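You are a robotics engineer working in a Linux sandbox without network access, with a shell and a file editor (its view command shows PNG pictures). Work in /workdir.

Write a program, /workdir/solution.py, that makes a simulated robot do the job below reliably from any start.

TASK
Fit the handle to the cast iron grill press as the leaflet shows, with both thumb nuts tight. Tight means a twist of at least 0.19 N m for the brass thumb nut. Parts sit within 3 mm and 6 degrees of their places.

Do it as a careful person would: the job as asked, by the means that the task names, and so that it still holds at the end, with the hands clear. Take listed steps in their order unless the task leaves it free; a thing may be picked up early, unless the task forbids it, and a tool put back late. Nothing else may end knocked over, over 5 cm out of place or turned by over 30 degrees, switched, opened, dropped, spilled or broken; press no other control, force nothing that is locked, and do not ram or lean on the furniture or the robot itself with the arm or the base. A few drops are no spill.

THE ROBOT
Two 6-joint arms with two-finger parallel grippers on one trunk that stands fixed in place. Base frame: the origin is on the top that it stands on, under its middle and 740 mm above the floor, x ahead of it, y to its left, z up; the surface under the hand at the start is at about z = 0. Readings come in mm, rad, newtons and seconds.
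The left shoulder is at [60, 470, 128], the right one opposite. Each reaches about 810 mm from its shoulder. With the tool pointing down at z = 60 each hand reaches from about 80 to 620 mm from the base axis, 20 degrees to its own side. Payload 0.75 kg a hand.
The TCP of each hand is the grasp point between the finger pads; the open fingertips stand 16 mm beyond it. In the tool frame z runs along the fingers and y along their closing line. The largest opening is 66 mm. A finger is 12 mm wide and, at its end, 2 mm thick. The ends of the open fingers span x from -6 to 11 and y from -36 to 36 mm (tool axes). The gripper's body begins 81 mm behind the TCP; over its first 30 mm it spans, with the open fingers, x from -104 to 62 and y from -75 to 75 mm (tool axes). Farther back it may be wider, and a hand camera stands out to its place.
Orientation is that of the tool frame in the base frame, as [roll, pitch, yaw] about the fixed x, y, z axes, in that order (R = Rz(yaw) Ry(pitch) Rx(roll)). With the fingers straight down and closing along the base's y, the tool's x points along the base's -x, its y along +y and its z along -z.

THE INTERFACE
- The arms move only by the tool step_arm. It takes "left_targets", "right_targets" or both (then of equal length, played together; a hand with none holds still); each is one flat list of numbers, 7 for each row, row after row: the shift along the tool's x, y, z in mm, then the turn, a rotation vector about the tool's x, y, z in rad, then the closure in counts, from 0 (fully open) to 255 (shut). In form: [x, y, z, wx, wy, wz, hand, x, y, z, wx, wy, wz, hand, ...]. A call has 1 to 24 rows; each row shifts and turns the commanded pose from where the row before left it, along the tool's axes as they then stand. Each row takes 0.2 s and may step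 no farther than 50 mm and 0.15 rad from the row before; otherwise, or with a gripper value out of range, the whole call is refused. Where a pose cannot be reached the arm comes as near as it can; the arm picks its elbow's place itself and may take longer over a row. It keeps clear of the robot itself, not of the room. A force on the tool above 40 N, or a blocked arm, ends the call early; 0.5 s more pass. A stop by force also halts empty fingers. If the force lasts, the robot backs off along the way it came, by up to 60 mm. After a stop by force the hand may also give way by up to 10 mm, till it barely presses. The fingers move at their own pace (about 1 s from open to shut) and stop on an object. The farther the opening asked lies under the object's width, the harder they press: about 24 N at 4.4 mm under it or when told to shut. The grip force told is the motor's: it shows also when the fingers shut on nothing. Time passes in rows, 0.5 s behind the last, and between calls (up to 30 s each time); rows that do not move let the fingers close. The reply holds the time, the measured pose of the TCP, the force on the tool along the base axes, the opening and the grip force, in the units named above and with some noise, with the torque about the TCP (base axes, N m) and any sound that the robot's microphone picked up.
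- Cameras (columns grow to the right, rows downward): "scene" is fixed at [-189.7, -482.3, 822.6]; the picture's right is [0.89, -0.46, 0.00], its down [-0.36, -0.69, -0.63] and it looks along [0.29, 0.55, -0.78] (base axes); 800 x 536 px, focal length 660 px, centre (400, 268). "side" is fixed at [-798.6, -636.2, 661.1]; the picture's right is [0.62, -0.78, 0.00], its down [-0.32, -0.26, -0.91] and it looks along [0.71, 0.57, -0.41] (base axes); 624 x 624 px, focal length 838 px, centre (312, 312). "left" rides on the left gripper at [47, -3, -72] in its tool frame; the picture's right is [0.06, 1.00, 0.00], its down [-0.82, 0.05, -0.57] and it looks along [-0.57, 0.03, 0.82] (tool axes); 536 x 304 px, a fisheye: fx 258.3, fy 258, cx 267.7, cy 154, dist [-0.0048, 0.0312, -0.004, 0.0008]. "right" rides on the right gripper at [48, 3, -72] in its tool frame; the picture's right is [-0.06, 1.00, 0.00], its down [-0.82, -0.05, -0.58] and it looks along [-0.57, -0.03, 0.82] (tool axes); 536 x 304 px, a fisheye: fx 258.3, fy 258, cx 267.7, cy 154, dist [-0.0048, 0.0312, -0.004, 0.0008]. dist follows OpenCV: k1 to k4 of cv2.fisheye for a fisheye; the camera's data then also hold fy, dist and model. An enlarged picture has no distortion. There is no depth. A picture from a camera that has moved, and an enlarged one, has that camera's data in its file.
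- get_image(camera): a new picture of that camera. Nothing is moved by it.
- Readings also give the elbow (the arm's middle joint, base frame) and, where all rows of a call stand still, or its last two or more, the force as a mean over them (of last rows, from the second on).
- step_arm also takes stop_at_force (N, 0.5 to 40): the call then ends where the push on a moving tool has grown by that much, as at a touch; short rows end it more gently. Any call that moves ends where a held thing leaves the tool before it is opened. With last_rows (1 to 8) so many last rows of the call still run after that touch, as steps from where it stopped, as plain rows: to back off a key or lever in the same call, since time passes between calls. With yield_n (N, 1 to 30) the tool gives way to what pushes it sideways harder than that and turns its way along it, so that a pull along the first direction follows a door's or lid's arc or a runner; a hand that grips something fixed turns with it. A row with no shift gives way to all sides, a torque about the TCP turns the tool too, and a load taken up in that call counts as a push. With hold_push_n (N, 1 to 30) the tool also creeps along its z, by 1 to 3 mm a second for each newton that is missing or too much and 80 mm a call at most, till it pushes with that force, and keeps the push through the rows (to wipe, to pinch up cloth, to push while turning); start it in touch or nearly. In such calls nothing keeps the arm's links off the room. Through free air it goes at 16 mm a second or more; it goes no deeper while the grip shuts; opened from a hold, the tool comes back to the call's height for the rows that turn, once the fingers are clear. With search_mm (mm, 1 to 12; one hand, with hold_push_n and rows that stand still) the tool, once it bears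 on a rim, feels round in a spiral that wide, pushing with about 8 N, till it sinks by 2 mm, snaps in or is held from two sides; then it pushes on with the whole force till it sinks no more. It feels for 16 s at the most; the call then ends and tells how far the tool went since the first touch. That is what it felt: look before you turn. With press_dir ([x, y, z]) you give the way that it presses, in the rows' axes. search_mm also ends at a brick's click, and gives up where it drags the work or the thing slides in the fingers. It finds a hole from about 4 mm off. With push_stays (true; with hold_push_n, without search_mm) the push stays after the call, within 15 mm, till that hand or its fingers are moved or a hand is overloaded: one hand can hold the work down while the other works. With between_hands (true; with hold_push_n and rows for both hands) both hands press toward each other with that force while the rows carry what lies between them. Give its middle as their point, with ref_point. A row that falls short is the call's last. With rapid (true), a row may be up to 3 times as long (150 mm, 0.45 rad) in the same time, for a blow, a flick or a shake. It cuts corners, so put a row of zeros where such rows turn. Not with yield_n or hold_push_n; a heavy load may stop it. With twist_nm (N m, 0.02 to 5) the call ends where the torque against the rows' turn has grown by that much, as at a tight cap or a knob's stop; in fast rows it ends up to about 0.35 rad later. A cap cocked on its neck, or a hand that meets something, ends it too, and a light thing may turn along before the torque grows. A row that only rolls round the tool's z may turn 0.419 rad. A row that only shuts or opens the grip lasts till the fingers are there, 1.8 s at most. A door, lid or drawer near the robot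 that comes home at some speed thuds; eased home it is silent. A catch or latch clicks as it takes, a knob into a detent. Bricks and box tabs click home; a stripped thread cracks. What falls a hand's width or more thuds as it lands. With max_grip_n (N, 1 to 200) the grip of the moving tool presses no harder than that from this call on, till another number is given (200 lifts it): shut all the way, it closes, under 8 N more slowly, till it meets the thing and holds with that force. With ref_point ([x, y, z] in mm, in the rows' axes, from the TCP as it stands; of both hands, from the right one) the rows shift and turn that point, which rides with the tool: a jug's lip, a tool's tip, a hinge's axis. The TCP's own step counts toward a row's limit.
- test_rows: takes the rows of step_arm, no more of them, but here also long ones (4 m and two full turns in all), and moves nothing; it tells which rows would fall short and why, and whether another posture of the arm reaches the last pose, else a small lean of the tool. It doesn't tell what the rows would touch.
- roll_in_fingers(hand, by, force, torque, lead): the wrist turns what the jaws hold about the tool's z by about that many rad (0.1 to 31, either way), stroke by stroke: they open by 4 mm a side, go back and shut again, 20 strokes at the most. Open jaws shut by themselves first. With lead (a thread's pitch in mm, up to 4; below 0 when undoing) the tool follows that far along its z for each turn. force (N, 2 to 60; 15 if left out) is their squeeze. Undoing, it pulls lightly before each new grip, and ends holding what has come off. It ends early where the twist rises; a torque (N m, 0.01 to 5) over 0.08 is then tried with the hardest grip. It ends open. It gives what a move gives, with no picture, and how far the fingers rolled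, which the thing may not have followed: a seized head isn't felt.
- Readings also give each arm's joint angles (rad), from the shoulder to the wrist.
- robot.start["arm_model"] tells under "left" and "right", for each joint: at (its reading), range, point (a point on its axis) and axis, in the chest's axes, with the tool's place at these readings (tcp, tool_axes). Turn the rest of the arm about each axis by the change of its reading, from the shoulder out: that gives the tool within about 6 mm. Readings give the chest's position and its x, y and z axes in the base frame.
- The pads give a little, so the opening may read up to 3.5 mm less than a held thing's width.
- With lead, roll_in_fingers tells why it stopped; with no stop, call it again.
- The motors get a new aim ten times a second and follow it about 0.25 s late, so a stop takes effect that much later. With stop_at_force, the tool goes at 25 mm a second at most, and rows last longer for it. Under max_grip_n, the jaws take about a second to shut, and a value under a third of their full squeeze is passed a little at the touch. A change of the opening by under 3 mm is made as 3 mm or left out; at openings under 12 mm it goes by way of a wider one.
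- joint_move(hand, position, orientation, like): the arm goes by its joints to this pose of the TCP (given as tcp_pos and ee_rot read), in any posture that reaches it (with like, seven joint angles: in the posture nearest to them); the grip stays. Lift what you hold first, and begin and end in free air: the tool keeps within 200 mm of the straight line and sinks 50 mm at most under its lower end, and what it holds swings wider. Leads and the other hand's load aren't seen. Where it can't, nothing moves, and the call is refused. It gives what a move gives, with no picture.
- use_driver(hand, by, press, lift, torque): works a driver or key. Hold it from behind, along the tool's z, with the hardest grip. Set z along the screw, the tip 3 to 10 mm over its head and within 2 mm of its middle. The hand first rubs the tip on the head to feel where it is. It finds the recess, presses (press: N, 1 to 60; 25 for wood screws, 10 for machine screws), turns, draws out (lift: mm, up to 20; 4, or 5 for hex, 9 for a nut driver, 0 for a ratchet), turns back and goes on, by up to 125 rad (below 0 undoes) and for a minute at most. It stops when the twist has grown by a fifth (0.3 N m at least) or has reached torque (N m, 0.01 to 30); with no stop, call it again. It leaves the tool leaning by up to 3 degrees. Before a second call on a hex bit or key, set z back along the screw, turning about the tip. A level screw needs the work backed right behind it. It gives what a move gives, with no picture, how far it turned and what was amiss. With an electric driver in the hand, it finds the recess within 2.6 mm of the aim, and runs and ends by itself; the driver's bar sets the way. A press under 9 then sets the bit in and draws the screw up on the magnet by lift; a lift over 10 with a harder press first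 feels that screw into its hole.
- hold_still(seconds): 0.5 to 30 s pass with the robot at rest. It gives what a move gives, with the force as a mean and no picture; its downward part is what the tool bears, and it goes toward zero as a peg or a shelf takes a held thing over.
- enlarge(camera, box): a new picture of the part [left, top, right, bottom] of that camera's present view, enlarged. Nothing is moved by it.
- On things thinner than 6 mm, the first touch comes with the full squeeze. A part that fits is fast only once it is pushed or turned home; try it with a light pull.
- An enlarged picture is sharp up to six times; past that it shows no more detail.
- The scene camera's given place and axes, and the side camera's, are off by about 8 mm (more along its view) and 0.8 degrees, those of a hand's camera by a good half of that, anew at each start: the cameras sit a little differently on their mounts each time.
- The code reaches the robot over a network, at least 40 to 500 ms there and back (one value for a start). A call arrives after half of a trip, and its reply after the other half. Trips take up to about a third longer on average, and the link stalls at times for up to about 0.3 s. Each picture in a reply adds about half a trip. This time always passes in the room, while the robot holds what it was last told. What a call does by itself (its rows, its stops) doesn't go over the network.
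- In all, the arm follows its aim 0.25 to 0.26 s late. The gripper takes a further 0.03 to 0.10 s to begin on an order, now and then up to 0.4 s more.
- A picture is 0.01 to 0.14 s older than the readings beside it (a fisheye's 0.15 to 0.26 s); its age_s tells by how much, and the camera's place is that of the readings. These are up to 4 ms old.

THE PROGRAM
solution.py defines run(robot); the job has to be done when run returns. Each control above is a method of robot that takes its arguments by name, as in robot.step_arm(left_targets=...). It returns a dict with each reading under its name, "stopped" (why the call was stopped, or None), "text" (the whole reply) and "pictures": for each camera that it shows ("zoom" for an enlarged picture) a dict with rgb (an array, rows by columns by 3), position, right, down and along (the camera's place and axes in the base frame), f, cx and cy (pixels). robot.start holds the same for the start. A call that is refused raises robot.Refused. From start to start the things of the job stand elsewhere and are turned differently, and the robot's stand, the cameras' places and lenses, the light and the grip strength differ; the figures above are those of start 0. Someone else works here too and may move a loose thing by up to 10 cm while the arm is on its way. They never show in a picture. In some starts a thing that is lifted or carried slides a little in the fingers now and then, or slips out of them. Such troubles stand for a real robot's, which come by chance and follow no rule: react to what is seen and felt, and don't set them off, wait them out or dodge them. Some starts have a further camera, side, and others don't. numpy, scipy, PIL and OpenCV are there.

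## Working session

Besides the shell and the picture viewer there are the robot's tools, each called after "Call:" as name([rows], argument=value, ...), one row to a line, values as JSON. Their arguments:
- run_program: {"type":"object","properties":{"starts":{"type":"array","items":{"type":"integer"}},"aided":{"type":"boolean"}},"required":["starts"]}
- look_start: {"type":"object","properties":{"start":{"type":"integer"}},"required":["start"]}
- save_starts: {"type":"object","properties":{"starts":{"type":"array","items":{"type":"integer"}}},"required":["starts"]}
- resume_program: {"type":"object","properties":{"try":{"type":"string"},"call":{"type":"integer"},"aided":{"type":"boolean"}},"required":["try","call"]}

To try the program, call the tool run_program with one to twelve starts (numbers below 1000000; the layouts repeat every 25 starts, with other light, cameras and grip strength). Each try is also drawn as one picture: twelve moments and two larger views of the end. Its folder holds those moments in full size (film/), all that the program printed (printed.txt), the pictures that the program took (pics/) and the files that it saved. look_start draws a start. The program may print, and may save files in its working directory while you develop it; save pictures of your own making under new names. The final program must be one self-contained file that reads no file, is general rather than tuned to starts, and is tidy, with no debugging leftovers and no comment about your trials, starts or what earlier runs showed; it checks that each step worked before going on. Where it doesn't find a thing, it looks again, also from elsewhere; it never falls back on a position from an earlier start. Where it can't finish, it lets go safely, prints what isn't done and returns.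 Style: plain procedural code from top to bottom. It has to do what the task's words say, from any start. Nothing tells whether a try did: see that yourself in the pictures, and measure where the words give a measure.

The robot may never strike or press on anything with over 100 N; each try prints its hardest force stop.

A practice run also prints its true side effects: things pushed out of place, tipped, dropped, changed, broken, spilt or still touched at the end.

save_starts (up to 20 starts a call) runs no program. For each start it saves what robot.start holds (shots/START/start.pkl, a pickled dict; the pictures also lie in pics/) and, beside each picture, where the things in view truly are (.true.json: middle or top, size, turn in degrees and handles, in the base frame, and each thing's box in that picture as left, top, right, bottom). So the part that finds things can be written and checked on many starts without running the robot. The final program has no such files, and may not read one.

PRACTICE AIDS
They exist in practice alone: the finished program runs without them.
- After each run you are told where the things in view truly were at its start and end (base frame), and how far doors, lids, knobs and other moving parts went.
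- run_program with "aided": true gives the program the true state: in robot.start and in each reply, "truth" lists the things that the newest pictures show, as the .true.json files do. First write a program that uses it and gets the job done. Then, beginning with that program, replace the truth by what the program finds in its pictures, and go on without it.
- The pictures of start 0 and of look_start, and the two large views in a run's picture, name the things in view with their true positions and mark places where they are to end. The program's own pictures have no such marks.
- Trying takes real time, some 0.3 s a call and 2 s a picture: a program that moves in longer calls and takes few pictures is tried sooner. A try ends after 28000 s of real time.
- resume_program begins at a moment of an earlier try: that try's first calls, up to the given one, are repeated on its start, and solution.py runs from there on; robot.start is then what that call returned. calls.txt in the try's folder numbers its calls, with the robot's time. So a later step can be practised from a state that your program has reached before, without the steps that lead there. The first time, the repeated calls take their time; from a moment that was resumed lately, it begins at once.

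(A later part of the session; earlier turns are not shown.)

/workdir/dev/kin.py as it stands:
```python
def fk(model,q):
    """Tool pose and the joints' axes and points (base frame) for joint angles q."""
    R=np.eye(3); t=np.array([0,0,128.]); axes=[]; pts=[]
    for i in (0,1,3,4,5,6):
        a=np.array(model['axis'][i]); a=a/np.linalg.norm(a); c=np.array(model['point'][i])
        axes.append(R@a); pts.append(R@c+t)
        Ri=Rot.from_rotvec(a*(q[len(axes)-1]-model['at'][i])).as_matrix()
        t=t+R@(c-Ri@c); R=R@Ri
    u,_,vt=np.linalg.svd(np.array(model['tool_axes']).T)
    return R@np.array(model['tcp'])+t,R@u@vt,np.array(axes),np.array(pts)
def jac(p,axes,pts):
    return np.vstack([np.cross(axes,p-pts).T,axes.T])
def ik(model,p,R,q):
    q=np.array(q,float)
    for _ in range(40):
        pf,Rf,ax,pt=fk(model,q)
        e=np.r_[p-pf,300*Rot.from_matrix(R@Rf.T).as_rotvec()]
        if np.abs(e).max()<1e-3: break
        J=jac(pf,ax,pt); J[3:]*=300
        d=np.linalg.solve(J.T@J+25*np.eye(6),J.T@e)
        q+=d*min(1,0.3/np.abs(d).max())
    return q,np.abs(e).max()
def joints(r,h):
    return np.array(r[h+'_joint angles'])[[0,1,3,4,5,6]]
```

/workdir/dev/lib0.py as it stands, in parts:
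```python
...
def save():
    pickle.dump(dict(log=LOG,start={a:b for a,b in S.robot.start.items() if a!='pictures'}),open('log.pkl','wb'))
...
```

Call:
run_program(starts=[17,42], aided=true)

```text
start 17: the program ran to its end; ended at 291 s after 161 calls; force stops 0; side effects: none; picture: runs/008_start17/film.png
truly, at the start (base frame, mm): grill press plate middle [263.0, -32.0, 44.0], turned 91.0 degrees; wooden press handle middle [302.0, 168.0, 15.0], turned -92.0 degrees; steel standoff middle [185.0, 103.0, 22.0], turned -46.0 degrees; steel standoff middle [206.0, 229.0, 22.0], turned 56.0 degrees; brass thumb nut middle [302.0, -219.0, 12.0], turned -136.0 degrees; brass thumb nut middle [250.0, -249.0, 12.0], turned -100.0 degrees; grill press leaflet middle [479.0, -163.0, 133.0], turned -100.0 degrees; press handle tray middle [238.0, 186.0, 7.0], turned -90.0 degrees; press nut tray middle [235.0, -265.0, 7.0], turned -90.0 degrees
truly, at the end (base frame, mm): grill press plate middle [263.0, -32.0, 44.0], turned 91.0 degrees; wooden press handle middle [302.0, 168.0, 15.0], turned -92.0 degrees; steel standoff middle [185.0, 103.0, 22.0], turned -46.0 degrees; steel standoff middle [206.0, 229.0, 22.0], turned 56.0 degrees; brass thumb nut middle [302.0, -219.0, 12.0], turned -136.0 degrees; brass thumb nut middle [250.0, -249.0, 12.0], turned -100.0 degrees; press nut tray middle [235.0, -265.0, 7.0], turned -90.0 degrees; press handle tray middle [238.0, 186.0, 7.0], turned -90.0 degrees; grill press leaflet middle [479.0, -163.0, 133.0], turned -100.0 degrees
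01] gap 66.0 0.0
 right t 221.2 pos [252.1 -62.8 153. ] err [-4.25 -0.64 -0.97] rot err [-0.55 -0.26  0.09] F [-3.9, -6.6, -2.2] T [0.07, -0.03, -0.1] gap 66.0 0.0
 right t 225.6 pos [216.7  14.7 133.2] err [ 2.99 -2.48 -0.29] rot err [-0.65 -0.47 -0.24] F [-2.6, -10.3, -2.2] T [0.02, -0.04, 0.1] gap 66.0 0.1
 right t 228.5 pos [253.9 -89.1 168. ] err [-1.32  4.31 -4.39] rot err [-0.54 -0.3   0.04] F [5.0, 6.5, 1.0] T [-0.1, 0.05, -0.04] gap 66.0 0.0
 right t 231.3 pos [227.8 -15.4 135. ] err [ 1.49 -1.11 -0.34] rot err [-0.42 -0.36 -0.1 ] F [-2.8, -8.2, -2.3] T [-0.01, 0.05, 0.03] gap 66.0 0.0
 right t 233.6 pos [199.4  30.5 145.7] err [ 2.97  0.68 -2.64] rot err [-0.55 -0.83  0.33] F [-2.5, -12.1, -2.7] T [0.08, -0.03, 0.09] gap 66.0 0.1
 right t 236.6 pos [270.6 -57.  137.3] err [ 2.35  3.63 -5.43] rot err [-1.15  0.01 -0.13] F [4.5, 9.3, 1.4] T [-0.06, 0.07, -0.03] gap 66.0 0.1
 right t 240.3 pos [276.4 -52.7 172.4] err [ 0.44  3.   -5.91] rot err [-0.93 -0.13  0.6 ] F [3.7, 7.2, 1.0] T [-0.04, -0.06, 0.09] gap 66.0 0.2
 right t 244.7 pos [197.5 -48.9 168.9] err [ 2.38 -1.72  0.75] rot err [-0.54 -0.7  -0.76] F [-1.8, -4.8, -1.4] T [0.03, -0.04, -0.12] gap 66.0 0.0
 right t 248.2 pos [197.7 -76.9 147.9] err [-2.07  1.93 -3.1 ] rot err [-0.91 -0.65  0.4 ] F [3.2, 6.8, 0.7] T [-0.09, -0.02, 0.14] gap 66.0 0.1
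 right t 252.7 pos [208.9  -2.5 199. ] err [ 2.36 -1.84 -0.13] rot err [-0.68 -0.57 -0.19] F [-3.5, -10.6, -4.7] T [0.05, 0.01, 0.07] gap 66.0 0.1
 right t 256.3 pos [216.8 -42.8 165.8] err [-0.41  2.99 -4.8 ] rot err [-0.83 -0.48 -0.15] F [2.2, 9.1, 2.1] T [-0.09, 0.0, -0.04] gap 66.0 0.0
 right t 259.2 pos [243.5 -13.8 170. ] err [-3.78 -1.47  0.13] rot err [-0.6  -0.36  0.04] F [-5.1, -9.6, -3.2] T [0.08, 0.01, -0.05] gap 66.0 0.0
 right t 263.4 pos [ 267.  -119.5  142.5] err [-1.34  2.58 -2.67] rot err [-0.73 -0.18 -0.14] F [4.3, 6.6, 0.1] T [-0.09, 0.07, -0.01] gap 66.0 0.0
 right t 271.1 pos [267.4  -0.4 128.9] err [ 1.43 -1.2  -1.34] rot err [-0.58 -0.27 -0.08] F [-4.2, -10.2, -2.2] T [0.05, -0.01, 0.06] gap 66.0 0.0
 right t 275.4 pos [225.9 -78.3 179. ] err [-0.82  4.77 -5.05] rot err [-0.68 -0.25 -0.29] F [5.3, 7.9, 1.0] T [0.0, -0.08, -0.1] gap 66.0 0.1
 right t 277.9 pos [237.  -57.8 150.5] err [ 0.14 -2.98 -0.48] rot err [-0.42 -0.42 -0.22] F [-3.0, -8.9, -1.4] T [0.05, 0.05, 0.06] gap 66.0 0.0
 right t 282.3 pos [215.8 -54.7 153.6] err [ 3.12  1.92 -4.73] rot err [-0.91 -0.57 -0.19] F [3.0, 7.6, 1.1] T [-0.11, 0.09, 0.06] gap 66.0 0.1

start 42: the program ran to its end; ended at 255 s after 160 calls; force stops 0; side effects: none; picture: runs/008_start42/film.png
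truly, at the start (base frame, mm): grill press plate middle [263.0, -32.0, 44.0], turned 91.0 degrees; wooden press handle middle [302.0, 168.0, 15.0], turned -92.0 degrees; steel standoff middle [185.0, 103.0, 22.0], turned -46.0 degrees; steel standoff middle [206.0, 229.0, 22.0], turned 56.0 degrees; brass thumb nut middle [302.0, -219.0, 12.0], turned -136.0 degrees; brass thumb nut middle [250.0, -249.0, 12.0], turned -100.0 degrees; grill press leaflet middle [479.0, -163.0, 133.0], turned -100.0 degrees; press handle tray middle [238.0, 186.0, 7.0], turned -90.0 degrees; press nut tray middle [235.0, -265.0, 7.0], turned -90.0 degrees
truly, at the end (base frame, mm): grill press plate middle [263.0, -32.0, 44.0], turned 91.0 degrees; wooden press handle middle [302.0, 168.0, 15.0], turned -92.0 degrees; steel standoff middle [185.0, 103.0, 22.0], turned -46.0 degrees; steel standoff middle [206.0, 229.0, 22.0], turned 56.0 degrees; brass thumb nut middle [302.0, -219.0, 12.0], turned -136.0 degrees; brass thumb nut middle [250.0, -249.0, 12.0], turned -100.0 degrees; press nut tray middle [235.0, -265.0, 7.0], turned -90.0 degrees; press handle tray middle [238.0, 186.0, 7.0], turned -90.0 degrees; grill press leaflet middle [479.0, -163.0, 133.0], turned -100.0 degrees
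 0.1
 right t 195.9 pos [261.7 -61.2 164. ] err [ 1.9   0.38 -6.64] rot err [-1.11 -0.34  0.11] F [4.5, 7.0, 1.3] T [-0.08, 0.07, 0.03] gap 66.0 0.0
 right t 199.6 pos [240.6 -60.  176.9] err [ 1.66 -1.79 -2.31] rot err [-0.47 -0.43 -0.45] F [-3.4, -7.3, -2.6] T [0.09, 0.02, -0.05] gap 66.0 0.1
 right t 202.0 pos [260.6 -13.5 181.5] err [-0.71  0.46 -3.21] rot err [-0.57 -0.6   0.5 ] F [-6.5, -12.1, -3.9] T [0.06, -0.04, 0.04] gap 66.0 0.1
 right t 204.3 pos [241.8   8.3 150.5] err [  2.86   1.68 -10.13] rot err [-1.26 -0.26  0.1 ] F [5.1, 10.8, 2.1] T [-0.07, 0.09, 0.05] gap 66.0 0.1
 right t 206.4 pos [239.9 -46.7 134.7] err [-0.58  2.65 -8.53] rot err [-1.11 -0.52 -0.2 ] F [3.4, 9.6, 0.1] T [-0.08, -0.01, -0.06] gap 66.0 0.1
 right t 208.6 pos [243.2 -48.6 190.4] err [ 1.61 -2.46 -5.99] rot err [-0.56 -0.57 -0.61] F [-4.6, -8.9, -3.3] T [0.08, 0.02, -0.06] gap 66.0 0.1
 right t 210.6 pos [204.  -18.  195.8] err [ 0.49 -2.8  -3.04] rot err [-0.82 -0.8  -0.49] F [-3.7, -10.1, -4.0] T [0.06, -0.07, -0.08] gap 66.0 0.0
 right t 214.7 pos [208.8  39.8 142.7] err [ 3.01 -2.84 -4.82] rot err [-0.68 -0.54  0.01] F [-2.9, -12.5, -3.1] T [0.09, -0.03, 0.07] gap 66.0 0.1
 right t 219.6 pos [261.5 -30.1 126.6] err [-0.59  2.9  -8.36] rot err [-1.05 -0.25  0.01] F [4.2, 9.6, 1.6] T [-0.11, 0.05, -0.08] gap 66.0 0.1
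 right t 222.5 pos [249.7 -85.6 157.9] err [ 3.85  1.76 -6.4 ] rot err [-0.8  -0.47 -0.19] F [3.6, 6.8, 1.3] T [0.01, 0.07, -0.08] gap 66.0 0.0
 right t 226.3 pos [239.3  -1.8 176.4] err [ 4.03 -1.61 -2.56] rot err [-0.86 -0.63  0.25] F [-4.5, -12.8, -4.3] T [0.05, -0.04, 0.05] gap 66.0 0.2
 right t 228.4 pos [236.6  -4.3 163.2] err [  4.17   1.43 -10.45] rot err [-1.53 -0.38 -0.44] F [4.7, 10.6, 2.2] T [-0.03, 0.1, -0.11] gap 66.0 0.1
 right t 230.8 pos [212.8 -61.7 146.9] err [-1.59  2.4  -5.83] rot err [-1.18 -0.44  0.08] F [2.8, 7.8, 0.9] T [-0.1, 0.02, -0.04] gap 66.0 0.0
 right t 234.1 pos [262.   29.4 152.7] err [-0.11  0.86 -4.37] rot err [-0.9  -0.49  0.45] F [-5.2, -13.3, -3.6] T [0.1, -0.05, 0.09] gap 66.0 0.1
 right t 237.4 pos [241.9 -34.  152.8] err [ 0.15  2.25 -9.67] rot err [-1.21 -0.47 -0.24] F [3.2, 10.1, 1.5] T [-0.05, 0.11, -0.07] gap 66.0 0.0
 right t 241.6 pos [230.2  -1.2 176.8] err [ 3.46 -2.26 -4.39] rot err [-0.7  -0.77  0.04] F [-3.3, -10.7, -3.3] T [0.08, -0.05, 0.06] gap 66.0 0.0
 right t 247.5 pos [276.1 -60.9 144.7] err [-0.87  0.09 -3.1 ] rot err [-0.72 -0.37  0.03] F [-4.4, -4.7, -0.9] T [-0.06, 0.06, -0.07] gap 66.0 0.1
```

```bash
cd /workdir; cat > dev/mont.py <<'E'
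import sys,glob
from PIL import Image,ImageDraw
def mont(files,cols=3,scale=1,out='/tmp/a.png'):
    ims=[Image.open(f).convert('RGB') if isinstance(f,str) else Image.fromarray(f) for f in files]
    w=int(max(i.size[0] for i in ims)*scale);h=int(max(i.size[1] for i in ims)*scale)
    W=Image.new('RGB',(w*min(cols,len(ims)),h*((len(ims)+cols-1)//cols)))
    for k,i in enumerate(ims):
        i=i.resize((int(i.size[0]*scale),int(i.size[1]*scale)),Image.LANCZOS)
        if isinstance(files[k],str): ImageDraw.Draw(i).text((3,3),files[k].split('/')[-1],fill=(0,255,0))
        W.paste(i,((k%cols)*w,(k//cols)*h))
    W.save(out)
if __name__=='__main__':
    mont(sys.argv[3:],int(sys.argv[1]),float(sys.argv[2]))
E
python3 dev/mont.py 3 1 $(ls runs/008_start17/pics/*zoom.png | sed -n '1p;2p;5p;6p') $(ls runs/008_start42/pics/*zoom.png | sed -n '1p;5p'); cat $(ls runs/008_start17/pics/*zoom.json | head -1)
```

```text
{"position": [192.9, -58.1, 226.2], "right": [-0.1763, 0.9844, 0.0008], "down": [0.7987, 0.1426, 0.5846], "along": [0.5754, 0.1038, -0.8113], "f": 467.1, "cx": 267.0, "cy": 352.7, "age_s": 0.186}
```

View /tmp/a.png

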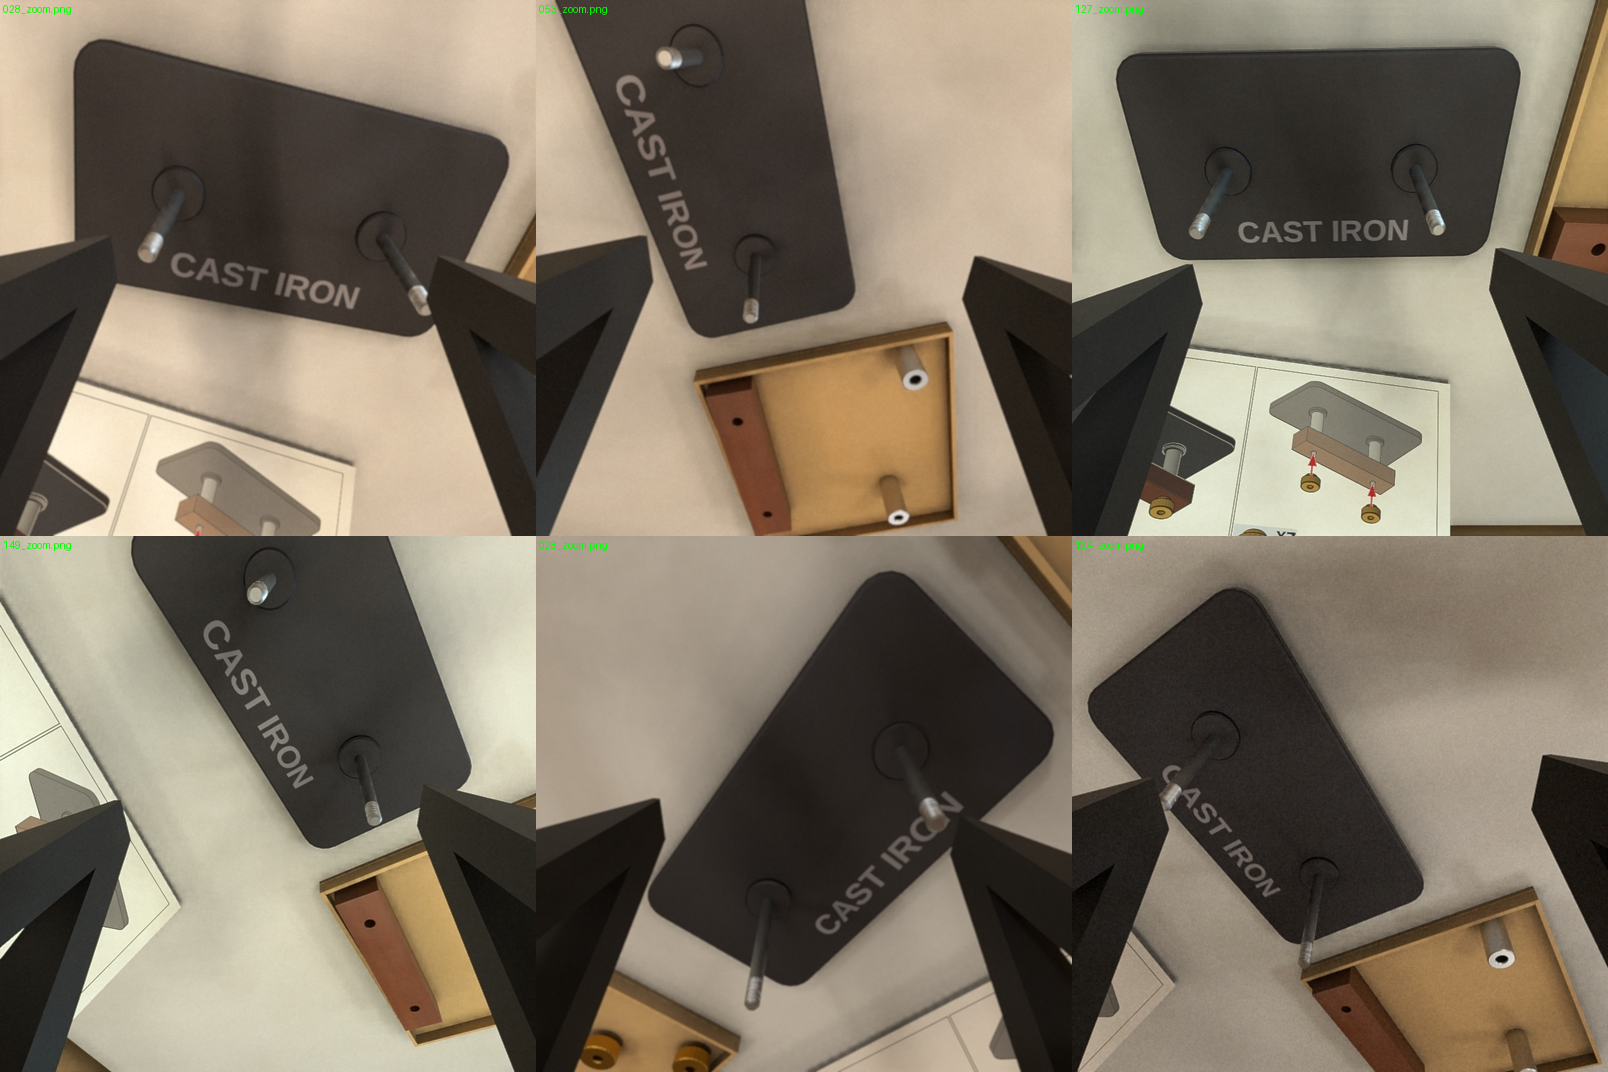

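```bash
cd /workdir; cat > dev/v0.py <<'E'
import numpy as np, cv2, json, pickle, glob
from PIL import Image
from scipy.spatial.transform import Rotation as Rot
from scipy.optimize import least_squares
from scipy import ndimage as ndi
np.set_printoptions(precision=2,suppress=True,linewidth=160)
exec(open('/workdir/dev/kin.py').read())
def load(f):
    c=json.load(open(f.replace('.png','.json'))); c['rgb']=np.array(Image.open(f).convert('RGB')); return cam(c)
def cam(c):
    u,_,vt=np.linalg.svd(np.array([c['right'],c['down'],c['along']],float).T)
    return dict(p=np.array(c['position'],float),R=u@vt,f=c['f'],fy=c.get('fy',c['f']),cx=c['cx'],cy=c['cy'],dist=c.get('dist'),rgb=c['rgb'])
def proj(c,P):
    X=(np.asarray(P,float)-c['p'])@c['R']
    if c['dist'] is None: xy=X[...,:2]/X[...,2:]
    else:
        r=np.linalg.norm(X[...,:2],axis=-1,keepdims=True)+1e-9; t=np.arctan2(r,X[...,2:]); k=c['dist']; t2=t*t
        xy=X[...,:2]/r*t*(1+t2*(k[0]+t2*(k[1]+t2*(k[2]+t2*k[3]))))
    return xy*[c['f'],c['fy']]+[c['cx'],c['cy']]-0.5
def rays(c,uv):
    xy=(np.asarray(uv,float)+0.5-[c['cx'],c['cy']])/[c['f'],c['fy']]
    if c['dist'] is None: X=np.concatenate([xy,np.ones_like(xy[...,:1])],-1)
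    else:
        td=np.linalg.norm(xy,axis=-1,keepdims=True)+1e-9; t=td.copy(); k=c['dist']
        for _ in range(8):
            t2=t*t; t=td/(1+t2*(k[0]+t2*(k[1]+t2*(k[2]+t2*k[3]))))
        X=np.concatenate([xy/td*np.sin(t),np.cos(t)],-1)
    return X/np.linalg.norm(X,axis=-1,keepdims=True)@c['R'].T
def onz(c,uv,z):
    d=rays(c,uv); return c['p']+d*((z-c['p'][2])/d[...,2:])
def moved(c,x):
    c=dict(c); c['p']=c['p']+x[:3]; c['R']=Rot.from_rotvec(x[3:6]).as_matrix()@c['R']; return c
def rrect(a,b,r,step=4):
    P=[];N=[]
    for k in range(4):
        Rk=np.array([[0,-1],[1,0]]); Rk=np.linalg.matrix_power(Rk,k); u,v=(a,b) if k%2==0 else (b,a)
        for s in np.linspace(-v+r,v-r,int(2*(v-r)/step)+1): P.append(Rk@[u,s]);N.append(Rk@[1.,0])
        for t in np.linspace(0,np.pi/2,6)[1:-1]:
            n=np.array([np.cos(t),np.sin(t)]); P.append(Rk@(np.array([u-r,v-r])+r*n)); N.append(Rk@n)
    return np.array(P),np.array(N)
E
cat > dev/a1.py <<'E'
exec(open('dev/v0.py').read())
from mont import mont
c=load('runs/003_start19/pics/002_zoom.png')
# hand-picked: stud tips, boss centres
for uv,z in (((314,53),87),((444,207),87)): print(onz(c,uv,z))
im=c['rgb']
mont([cv2.resize(im[30:230,230:400],None,fx=4,fy=4,interpolation=cv2.INTER_CUBIC),cv2.resize((np.clip(im[330:530,330:500]/255*2,0,1)**0.7*255).astype(np.uint8),None,fx=4,fy=4,interpolation=cv2.INTER_CUBIC)],2)
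E
PYTHONPATH=dev python3 dev/a1.py
```

```text
Traceback (most recent call last):
  File "/workdir/dev/a1.py", line 1, in <module>
    exec(open('dev/v0.py').read())
    ~~~~^^^^^^^^^^^^^^^^^^^^^^^^^^
  File "<string>", line 1, in <module>
ModuleNotFoundError: No module named 'cv2'
```

View /tmp/a.png

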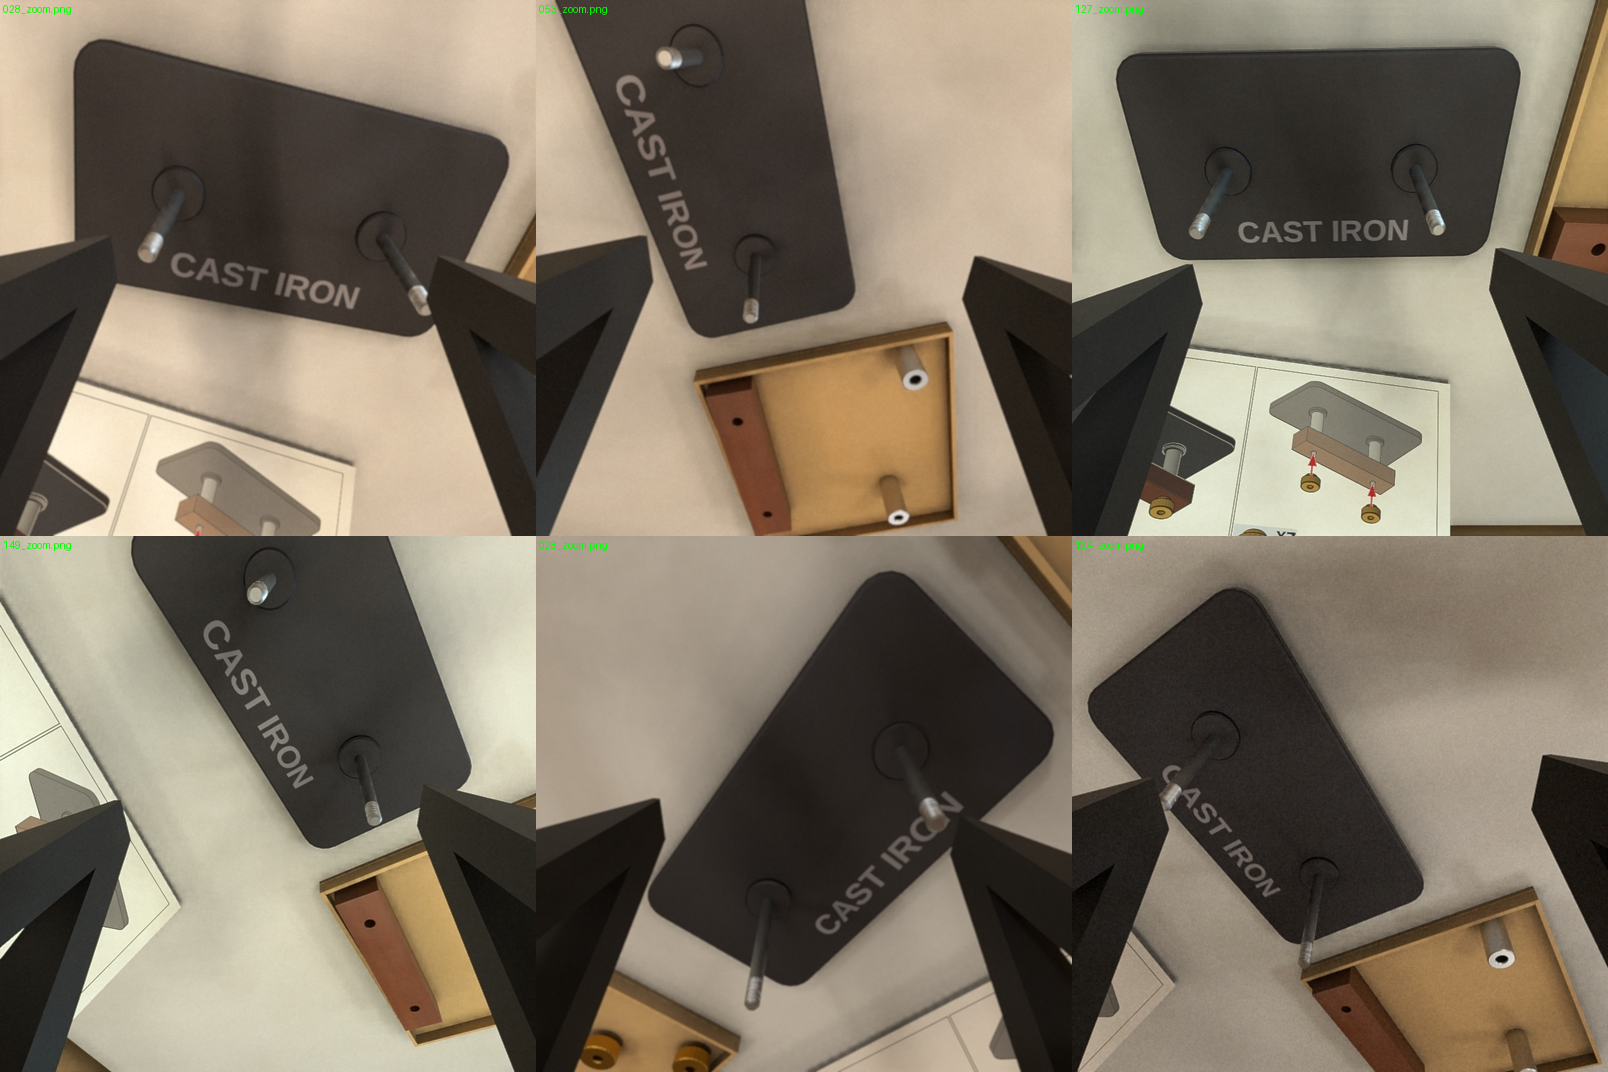

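```bash
cd /workdir; python3 dev/a1.py
```

```text
[137.7    3.93  87.  ]
[120.37 -89.52  87.  ]
```

```bash
cd /workdir; cat >> dev/v0.py <<'E'
def gray(c):
    return np.log(cv2.GaussianBlur(c['rgb'].astype(np.float32).mean(2),(0,0),0.7)+12)
def profiles(g,uv,n,s):
    q=uv[:,None]+n[:,None]*s[None,:,None]
    return ndi.map_coordinates(g,[q[...,1],q[...,0]],order=1,mode='constant',cval=np.nan)
def plate_pts(eye,pl,geo):
    a,b,r,t,t0=geo
    P,N=rrect(95,52,12,4); P=P+N*0  # template
    P=np.sign(P)*(np.abs(P)-np.abs(N)*12)*[(a-r)/83,(b-r)/40]+N*r
    Rz=Rot.from_euler('z',pl[2]).as_matrix()[:2,:2]
    P=P@Rz.T+pl[:2]; N=N@Rz.T
    near=((eye[:2]-P)*N).sum(1)>0
    return np.c_[P,np.where(near,t0,t)],np.c_[N,np.zeros(len(N))]
def measure(c,P,N,rng):
    T=np.cross([0,0,1.],N); uv=proj(c,P); t=proj(c,P+T*0.5)-uv; t/=np.linalg.norm(t,axis=1,keepdims=True)
    n=t[:,::-1]*[1,-1]; n*=np.sign((n*(proj(c,P+N*0.5)-uv)).sum(1))[:,None]
    s=np.arange(-rng-3,rng+3.01,0.5); g=c.setdefault('g',cv2.GaussianBlur(c['rgb'].astype(np.float32).mean(2),(0,0),0.7))
    pr=profiles(g,uv,n,s); d=pr[:,4:]-pr[:,:-4]; d=np.nan_to_num(d); s=s[2:-2]
    ratio=np.nan_to_num(np.log((pr[:,8:]+10)/(pr[:,:-8]+10))); d=d[:,2:-2]; s=s[2:-2]
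    k=np.argmax(d*(ratio>0.35)*np.exp(-0.5*(s/rng/1.5)**2),1); k=np.clip(k,1,len(s)-2); i=np.arange(len(k))
    a,b,cc=d[i,k-1],d[i,k],d[i,k+1]; off=s[k]+0.5*np.clip(0.5*(a-cc)/(a-2*b+cc-1e-9),-1,1)
    ok=(ratio[i,k]>0.35)&(np.abs(off)<rng)&np.isfinite(pr).all(1)
    return uv+n*off[:,None],n,ok
def fit_plate(c,pl,geo,x,rngs=(20,10,5,2,2)):
    c.setdefault('g',cv2.GaussianBlur(c['rgb'].astype(np.float32).mean(2),(0,0),0.7)); x0=x.copy()
    for rng in rngs:
        cc=moved(c,x); P,N=plate_pts(cc['p'],pl,geo); q,n,ok=measure(cc,P,N,rng)
        f=lambda x:np.r_[((proj(moved(c,x),P[ok])-q[ok])*n[ok]).sum(1),(x-x0)/[20,20,20,.1,.1,.1]*rng/2]
        o=least_squares(f,x,loss='cauchy',f_scale=rng/6,x_scale=[1,1,1,.005,.005,.005]); x=o.x
    res=o.fun[:-6]; good=np.abs(res)<1; idx=np.where(ok)[0][good]
    return x,dict(idx=idx,q=q[idx],n=n[idx],rms=res[good].std())
def coarse(c,pl,geo):
    g=cv2.GaussianBlur(c['rgb'].astype(np.float32).mean(2),(0,0),1.5); g=np.log(g+10)
    P,N=plate_pts(c['p'],pl,geo); best=None
    for a in np.radians(np.arange(-9,9.1,1)):
      for b in np.radians(np.arange(-9,9.1,1)):
        for dz in (-12,0,12):
            x=np.array([0,0,dz,a,b,0]); cc=moved(c,x); u=proj(cc,P[::2]+N[::2]*4);v=proj(cc,P[::2]-N[::2]*4)
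            d=ndi.map_coordinates(g,u.T[::-1],order=1,cval=np.nan)-ndi.map_coordinates(g,v.T[::-1],order=1,cval=np.nan)
            s=np.nansum(np.clip(d,-.3,.7))
            if best is None or s>best[0]: best=(s,x)
    return best[1]
def draw(c,Ps,k=1):
    im=cv2.resize(c['rgb'],None,fx=k,fy=k,interpolation=cv2.INTER_CUBIC)
    for P in Ps:
        for u in (proj(c,P)+0.5)*k-0.5:
            if abs(u).max()<5000: cv2.circle(im,(int(round(u[0]*16)),int(round(u[1]*16))),12,(0,255,0),-1,cv2.LINE_AA,4)
    return im
def circle(cn,r,n=24):
    t=np.linspace(0,2*np.pi,n,endpoint=False); return np.array(cn)+r*np.c_[np.cos(t),np.sin(t),0*t]
E
cat > dev/a2.py <<'E'
exec(open('dev/v0.py').read())
from mont import mont
pl=np.array([263,-32,np.radians(91)]); geo=np.array([95,52,13,8,0.])
fs=sorted(glob.glob('runs/008_*/pics/*zoom.png')); D=[]
for f in fs:
    c=load(f); x=coarse(c,pl,geo); x,m=fit_plate(c,pl,geo,x); D.append([c,x,m])
for it in range(2):
    def F(z):
        geo=z[:5]; out=[]
        for k,(c,x,m) in enumerate(D):
            cc=moved(c,z[5+6*k:11+6*k]); P,N=plate_pts(cc['p'],pl,geo); out.append(((proj(cc,P[m['idx']])-m['q'])*m['n']).sum(1))
        return np.r_[np.concatenate(out),(geo[0]-95)*100,(geo[4]-0)*0.1]
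    o=least_squares(F,np.r_[geo,np.concatenate([d[1] for d in D])],loss='soft_l1',f_scale=0.2,x_scale='jac'); geo=o.x[:5]; print(geo,o.fun.std())
    for k,d in enumerate(D): d[1],d[2]=fit_plate(d[0],pl,geo,o.x[5+6*k:11+6*k],(2,2))
ims=[]
u=np.array([np.cos(pl[2]),np.sin(pl[2])])
for f,(c,x,m) in zip(fs,D):
    print(f[5:16],f[-12:],x[:3],np.degrees(x[3:]),len(m['idx']),round(m['rms'],2))
    cc=moved(c,x); Ps=[plate_pts(cc['p'],pl,geo)[0]]
    for s in(-48,48): Ps+=[circle([*(pl[:2]+s*u),87],2,8),circle([*(pl[:2]+s*u),12],12,12)]
    ims.append(draw(cc,Ps))
mont([ims[i] for i in(0,1,4,5,8,12)],3)
E
python3 dev/a2.py
```

```text
[95.   51.84 13.89  6.67  0.  ] 0.16125708907393554
[95.   51.83 13.9   6.9   0.  ] 0.1459517031345055
008_start17 028_zoom.png [ 8.69  0.06 -0.09] [0.42 2.73 3.18] 125 0.13
008_start17 053_zoom.png [ 9.65  5.33 -1.94] [0.28 2.88 3.04] 105 0.13
008_start17 077_zoom.png [ 2.14 -1.58 -0.51] [0.28 2.34 3.68] 122 0.12
008_start17 101_zoom.png [ 4.15 -1.58  0.99] [0.08 3.2  3.93] 92 0.1
008_start17 127_zoom.png [-11.15   7.17  -2.01] [ 0.49 -3.99  1.52] 141 0.18
008_start17 149_zoom.png [-6.96  5.5  -0.56] [ 0.54 -4.06  1.57] 98 0.09
008_start17 170_zoom.png [-8.56  5.41 -1.59] [ 0.92 -3.74  1.9 ] 134 0.11
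008_start17 193_zoom.png [-15.97   7.56   3.82] [ 0.73 -3.74  2.56] 137 0.15
008_start42 028_zoom.png [-1.31  4.82  4.51] [0.39 2.9  3.27] 135 0.14
008_start42 051_zoom.png [0.83 6.02 5.6 ] [0.51 2.81 2.51] 140 0.09
008_start42 075_zoom.png [-0.93  4.62  4.82] [0.25 2.94 3.32] 119 0.11
008_start42 098_zoom.png [0.54 0.75 5.41] [-0.2   3.4   3.49] 110 0.23
008_start42 124_zoom.png [  0.84  16.74 -19.01] [ 1.1  -3.89  1.75] 135 0.11
008_start42 145_zoom.png [  1.64   1.47 -21.08] [ 0.5  -3.96  1.54] 69 0.09
008_start42 167_zoom.png [ -7.73  -0.24 -17.9 ] [ 1.11 -3.78  1.25] 126 0.21
008_start42 188_zoom.png [ -3.52  16.27 -20.63] [ 0.41 -4.1   1.22] 107 0.12
```

View /tmp/a.png

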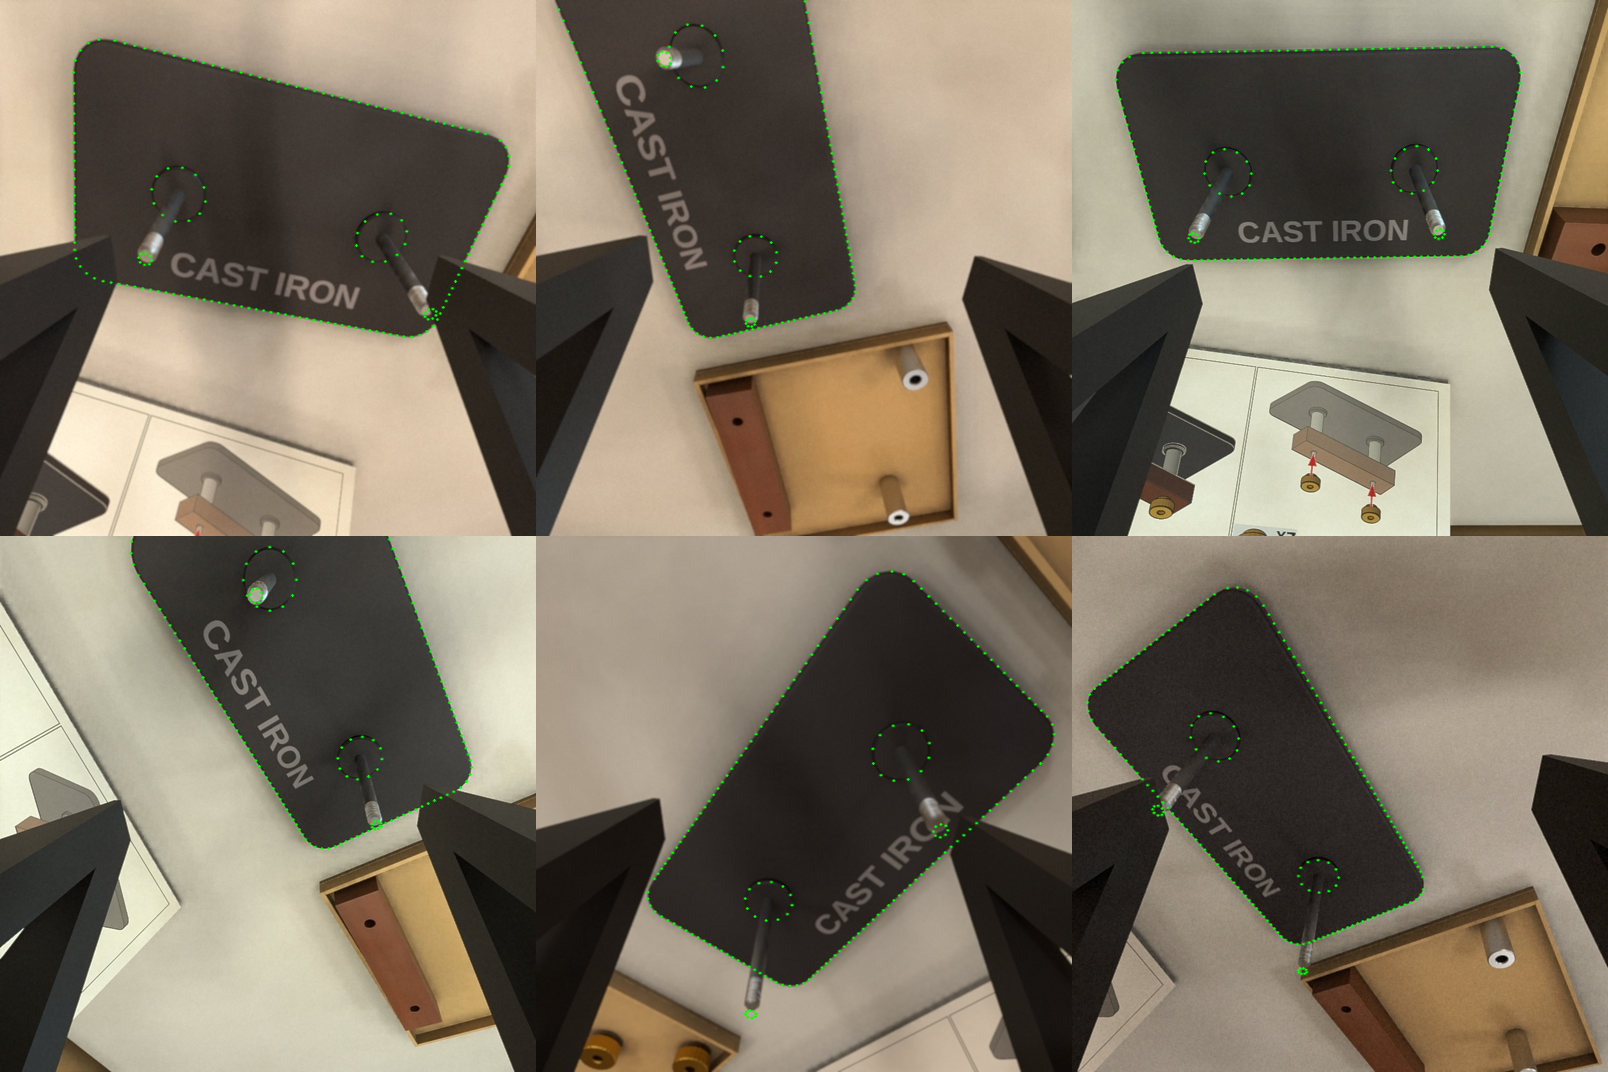

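```bash
cd /workdir; cat > dev/a3.py <<'E'
exec(open('dev/v0.py').read())
pl=np.array([263,-32,np.radians(91)]); geo=np.array([95,51.9,13.9,7,0.])
out={}
for run in ('008_start17','008_start42'):
    L=pickle.load(open(f'runs/{run}/log.pkl','rb'))
    for h in('left','right'):
        fs=sorted(glob.glob(f'runs/{run}/pics/*_{h}.png'))[1:]
        es=[e for e in L['log'] if e['name']=='get_image' and e['args']['camera']==h]
        assert len(fs)==len(es)
        D=[]
        for f,e in zip(fs,es):
            c=load(f); x=coarse(c,pl,geo); x,m=fit_plate(c,pl,geo,x,(10,5,3,2,2))
            cc=moved(c,x); c.pop('rgb'); c.pop('g',None)
            D.append(dict(c=c,x=x,n=len(m['idx']),rms=m['rms'],e=e,f=f,m=m))
        out[run,h]=(L['start']['arm_model'][h],D)
pickle.dump(out,open('dev/calib1.pkl','wb'))
for d in out['008_start42','right'][1]: print(d['x'][:3],np.degrees(d['x'][3:]),d['n'],round(d['rms'],2),joints(d['e']['last'],'right'))
E
time python3 dev/a3.py
```

```text
[  3.43   6.6  -19.53] [ 1.05 -4.02  1.59] 96 0.15 [ 1.2   0.46  1.16 -0.01  1.53  1.09]
[ -2.65   1.66 -23.18] [ 0.89 -4.22  0.82] 114 0.16 [1.2  0.76 0.72 0.12 1.93 1.53]
[-10.73  -0.88 -16.69] [ 0.83 -3.92  1.63] 115 0.14 [ 1.21  0.63  0.99 -0.01  1.55  2.79]
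[  1.16   5.53 -18.09] [ 1.07 -4.26  1.84] 124 0.17 [ 1.27  0.24  1.44 -0.04  1.33  1.48]
[  2.83  11.46 -19.16] [ 0.96 -4.2   2.09] 108 0.14 [ 1.2   0.26  1.56 -0.01  1.31  0.59]
[  1.43   2.49 -19.08] [ 0.49 -3.96  1.68] 95 0.14 [1.13 0.34 1.4  0.07 1.26 1.63]
[  1.54   5.99 -19.85] [ 0.84 -4.31  1.41] 121 0.14 [ 1.22  0.43  1.14 -0.01  1.58  1.29]
[ -2.13   3.97 -24.16] [-0.18 -4.4   0.52] 105 0.14 [0.91 0.37 1.23 0.31 1.69 1.19]
[ -0.54  17.66 -18.06] [ 0.93 -4.06  1.71] 137 0.14 [ 1.27  0.15  1.53 -0.02  1.47  0.19]
[  1.24   7.4  -23.05] [ 0.58 -3.98  0.75] 110 0.14 [1.09 0.63 0.84 0.12 1.87 0.89]
[ -1.02   1.68 -19.06] [ 0.9  -4.22  1.45] 110 0.11 [ 1.22  0.47  1.09 -0.01  1.59  1.74]
[ -6.88  -1.04 -18.25] [ 0.4  -3.99  1.15] 102 0.14 [1.11 0.58 0.97 0.08 1.67 2.35]
[  2.18   7.73 -19.83] [ 1.12 -4.19  1.58] 131 0.18 [ 1.27  0.25  1.37 -0.02  1.53  1.13]
[ -8.22  -0.48 -19.8 ] [ 0.51 -4.21  1.11] 139 0.17 [1.06 0.47 1.23 0.23 1.28 2.3 ]
[  2.2    3.11 -18.64] [ 0.54 -4.06  1.58] 92 0.13 [ 1.13  0.38  1.25 -0.01  1.52  1.45]
[  2.72   9.86 -17.38] [ 1.13 -4.2   1.68] 118 0.18 [ 1.28  0.37  1.28 -0.04  1.28  1.13]
[ -1.02   1.35 -19.46] [ 0.89 -4.37  1.73] 110 0.15 [ 1.23  0.39  1.28 -0.02  1.48  1.74]
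[  1.65   2.54 -20.53] [ 0.29 -3.98  1.48] 91 0.16 [1.09 0.45 1.27 0.09 1.44 1.46]
[  3.96   6.93 -19.51] [ 0.88 -4.05  1.8 ] 82 0.13 [ 1.16  0.53  1.15 -0.01  1.48  0.97]
[ -4.35   1.43 -16.98] [ 0.41 -4.14  2.02] 83 0.12 [ 1.12  0.14  1.65 -0.01  1.04  2.23]
[  3.49   6.59 -19.07] [ 0.65 -4.18  1.64] 92 0.16 [ 1.16  0.31  1.32 -0.01  1.51  1.1 ]
[ -0.6    4.95 -22.4 ] [ 0.6  -4.17  0.54] 117 0.15 [1.11 0.69 0.7  0.13 1.92 1.3 ]
[ -0.07   2.49 -19.33] [ 0.79 -4.18  1.4 ] 108 0.14 [ 1.21  0.59  0.97 -0.01  1.61  1.68]
[  2.17   3.66 -19.95] [ 0.79 -4.17  1.8 ] 99 0.17 [1.15 0.35 1.4  0.05 1.36 1.28]
[  3.81   6.37 -19.01] [ 0.84 -4.14  1.44] 95 0.14 [ 1.17  0.36  1.21 -0.01  1.58  1.08]
[  1.52   8.5  -20.75] [ 1.18 -4.11  1.1 ] 132 0.16 [1.25 0.47 1.02 0.03 1.72 1.04]
[ -8.11  -0.84 -17.87] [ 1.13 -3.93  1.29] 132 0.16 [ 1.29  0.67  0.85 -0.01  1.63  2.57]
[-7.79 -2.39  0.67] [ 0.54 -4.38  1.68] 71 0.26 [1.12 0.4  1.37 0.05 1.29 0.81]
[  1.53  15.59 -17.97] [ 0.74 -4.08  1.9 ] 113 0.12 [ 1.12  0.26  1.46 -0.01  1.43  0.01]
[ -0.41   3.87 -21.74] [ 0.91 -3.96  0.54] 131 0.16 [1.17 0.74 0.62 0.09 1.97 1.38]
[  2.16   4.87 -19.5 ] [ 1.2  -4.15  1.5 ] 105 0.15 [ 1.22  0.53  1.02 -0.01  1.61  1.23]
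[  2.64   9.68 -18.53] [ 0.81 -4.51  1.77] 124 0.18 [1.16 0.12 1.72 0.13 1.04 0.9 ]
[ -1.4   -0.01 -18.02] [ 0.92 -3.87  1.18] 103 0.14 [ 1.19  0.72  0.71 -0.01  1.71  1.94]
[  4.13   8.53 -18.49] [ 0.99 -4.05  1.82] 99 0.12 [ 1.19  0.38  1.29 -0.03  1.43  0.9 ]
[ -6.08  -0.19 -17.43] [ 0.74 -3.85  1.3 ] 114 0.15 [ 1.23  0.52  0.99 -0.02  1.64  2.45]
[ -3.74  16.21 -20.18] [ 0.46 -4.13  1.27] 103 0.15 [ 1.03  0.49  1.16  0.13  1.65 -0.35]
real	0m42.016s
user	0m41.872s
sys	0m0.160s
```

```bash
cd /workdir; cat > dev/a4.py <<'E'
exec(open('dev/v0.py').read())
out=pickle.load(open('dev/calib1.pkl','rb'))
def read(e,h): return np.array(e[h+'_tcp_pos']),Rot.from_euler('xyz',e[h+'_ee_rot']).as_matrix()
for key,(M,D) in out.items():
    h=key[1]; D=[d for d in D if d['rms']<0.2 and d['n']>80]
    A=[];Y=[];X=[]
    for d in D:
        e=d['e']['last']; q=joints(e,h); p,R,ax,pts=fk(M,q); pr,Rr=read(e,h)
        c=d['c']; J=jac(c['p'],ax,pts)
        mount=np.zeros((6,6)); mount[:3,:3]=R; mount[3:,3:]=R
        A.append(np.c_[J,mount]); Y.append(d['x']); X.append((q,p,R,ax,pts,J,p-pr,Rr.T@(c['p']-pr),Rot.from_matrix(Rr.T@c['R']).as_rotvec()))
    A=np.array(A);Y=np.array(Y); W=np.array([1,1,1,200,200,200])
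    print(key,len(D),'fk err',np.abs([x[6] for x in X]).max(0),'cam in tool',np.mean([x[7] for x in X],0),np.std([x[7] for x in X],0))
    def fit(A,name):
        z=np.linalg.lstsq(np.r_[(A*W[None,:,None]).reshape(-1,A.shape[2]),np.eye(A.shape[2])*np.r_[[1]*6,[.01]*3,[20]*3,[0.01]*(A.shape[2]-12)]],np.r_[(Y*W).ravel(),np.zeros(A.shape[2])],rcond=None)[0]
        r=Y-A@z; print('  ',name,'dq',np.degrees(z[:6]),'mount',z[6:9],np.degrees(z[9:12]),'extra',z[12:],'\n      res',r[:,:3].std(0),np.degrees(r[:,3:].std(0)))
        return r
    r=fit(A,'offsets')
    # gravity-like terms
    B=[]
    for (q,p,R,ax,pts,J,*_) in X:
        g=np.array([0,0,-1.]); com=pts[4]+R[:,2]*90
        t2=ax[1]@np.cross(pts[2]-pts[1],g)/300; t2b=ax[1]@np.cross(pts[4]-pts[2],g)/300
        t4=ax[3]@np.cross(com-pts[3],g)/100; t5=ax[4]@np.cross(com-pts[4],g)/100
        B.append(np.c_[J[:,1]*t2,J[:,1]*t2b,J[:,2]*t2b,J[:,3]*t4,J[:,4]*t5]*np.pi/180)
    r=fit(np.concatenate([A,np.array(B)],2),'gravity')
    rq=np.array([np.linalg.solve(x[5],ri) for x,ri in zip(X,r)]); print('      joint res',np.degrees(rq.std(0)))
E
python3 dev/a4.py
```

```text
('008_start17', 'left') 33 fk err [0.69 0.66 1.18] cam in tool [ 47.29  -2.6  -71.46] [0.32 0.23 0.22]
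   offsets dq [-1.04 -0.25  0.34  2.15  0.73  2.24] mount [-2.45 -2.25  1.72] [-0.41 -0.01 -0.31] extra [] 
      res [1.84 0.81 0.55] [0.15 0.39 0.07]
   gravity dq [-1.05 -3.01  4.16  2.18  0.82  2.21] mount [-2.45 -2.34  2.69] [-0.44  0.04 -0.35] extra [ 0.34  2.5  -3.96  1.1   0.33] 
      res [1.8  0.79 0.48] [0.17 0.39 0.06]
      joint res [0.3  0.47 0.85 0.4  0.62 0.3 ]
('008_start17', 'right') 34 fk err [0.63 0.44 0.71] cam in tool [ 47.29   3.11 -70.88] [0.34 0.37 0.16]
   offsets dq [ 2.07 -0.12  1.16 -3.14 -3.3   0.93] mount [ 3.86 -0.73 -6.64] [ 0.15 -0.44 -0.53] extra [] 
      res [1.19 1.04 0.64] [0.19 0.26 0.07]
   gravity dq [ 2.08 -1.5   0.07 -3.14 -3.28  0.95] mount [ 3.8  -0.73 -6.49] [ 0.14 -0.43 -0.53] extra [ 0.18  1.27  1.1   0.18 -0.08] 
      res [1.19 1.04 0.59] [0.2  0.23 0.07]
      joint res [0.24 0.25 0.4  0.3  0.33 0.36]
('008_start42', 'left') 35 fk err [0.93 0.57 0.77] cam in tool [ 47.65  -2.59 -71.46] [0.18 0.19 0.16]
   offsets dq [-1.06  0.14  0.19  2.04  0.66  2.16] mount [ 4.67 -0.83 -6.59] [0.46 0.38 0.11] extra [] 
      res [1.   0.72 0.55] [0.13 0.23 0.07]
   gravity dq [-1.06 -2.8   3.05  2.05  0.77  2.17] mount [ 4.7  -0.83 -5.97] [0.46 0.38 0.12] extra [ 0.11  2.88 -2.98  0.45  0.05] 
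      res [0.99 0.71 0.54] [0.14 0.23 0.06]
      joint res [0.14 0.35 0.65 0.2  0.46 0.16]
('008_start42', 'right') 35 fk err [0.69 0.51 0.71] cam in tool [ 47.71   3.01 -71.06] [0.24 0.24 0.18]
   offsets dq [ 2.02  0.11  0.77 -3.3  -3.14  0.49] mount [-9.72 -1.   11.65] [-0.03 -0.25  0.11] extra [] 
      res [1.07 1.07 0.61] [0.18 0.18 0.07]
   gravity dq [ 2.02 -1.42  1.12 -3.29 -3.13  0.49] mount [-9.73 -0.98 11.79] [-0.02 -0.24  0.12] extra [ 0.03  1.51 -0.36  0.32 -0.04] 
      res [1.07 1.06 0.6 ] [0.19 0.17 0.07]
      joint res [0.21 0.25 0.4  0.22 0.32 0.29]
```

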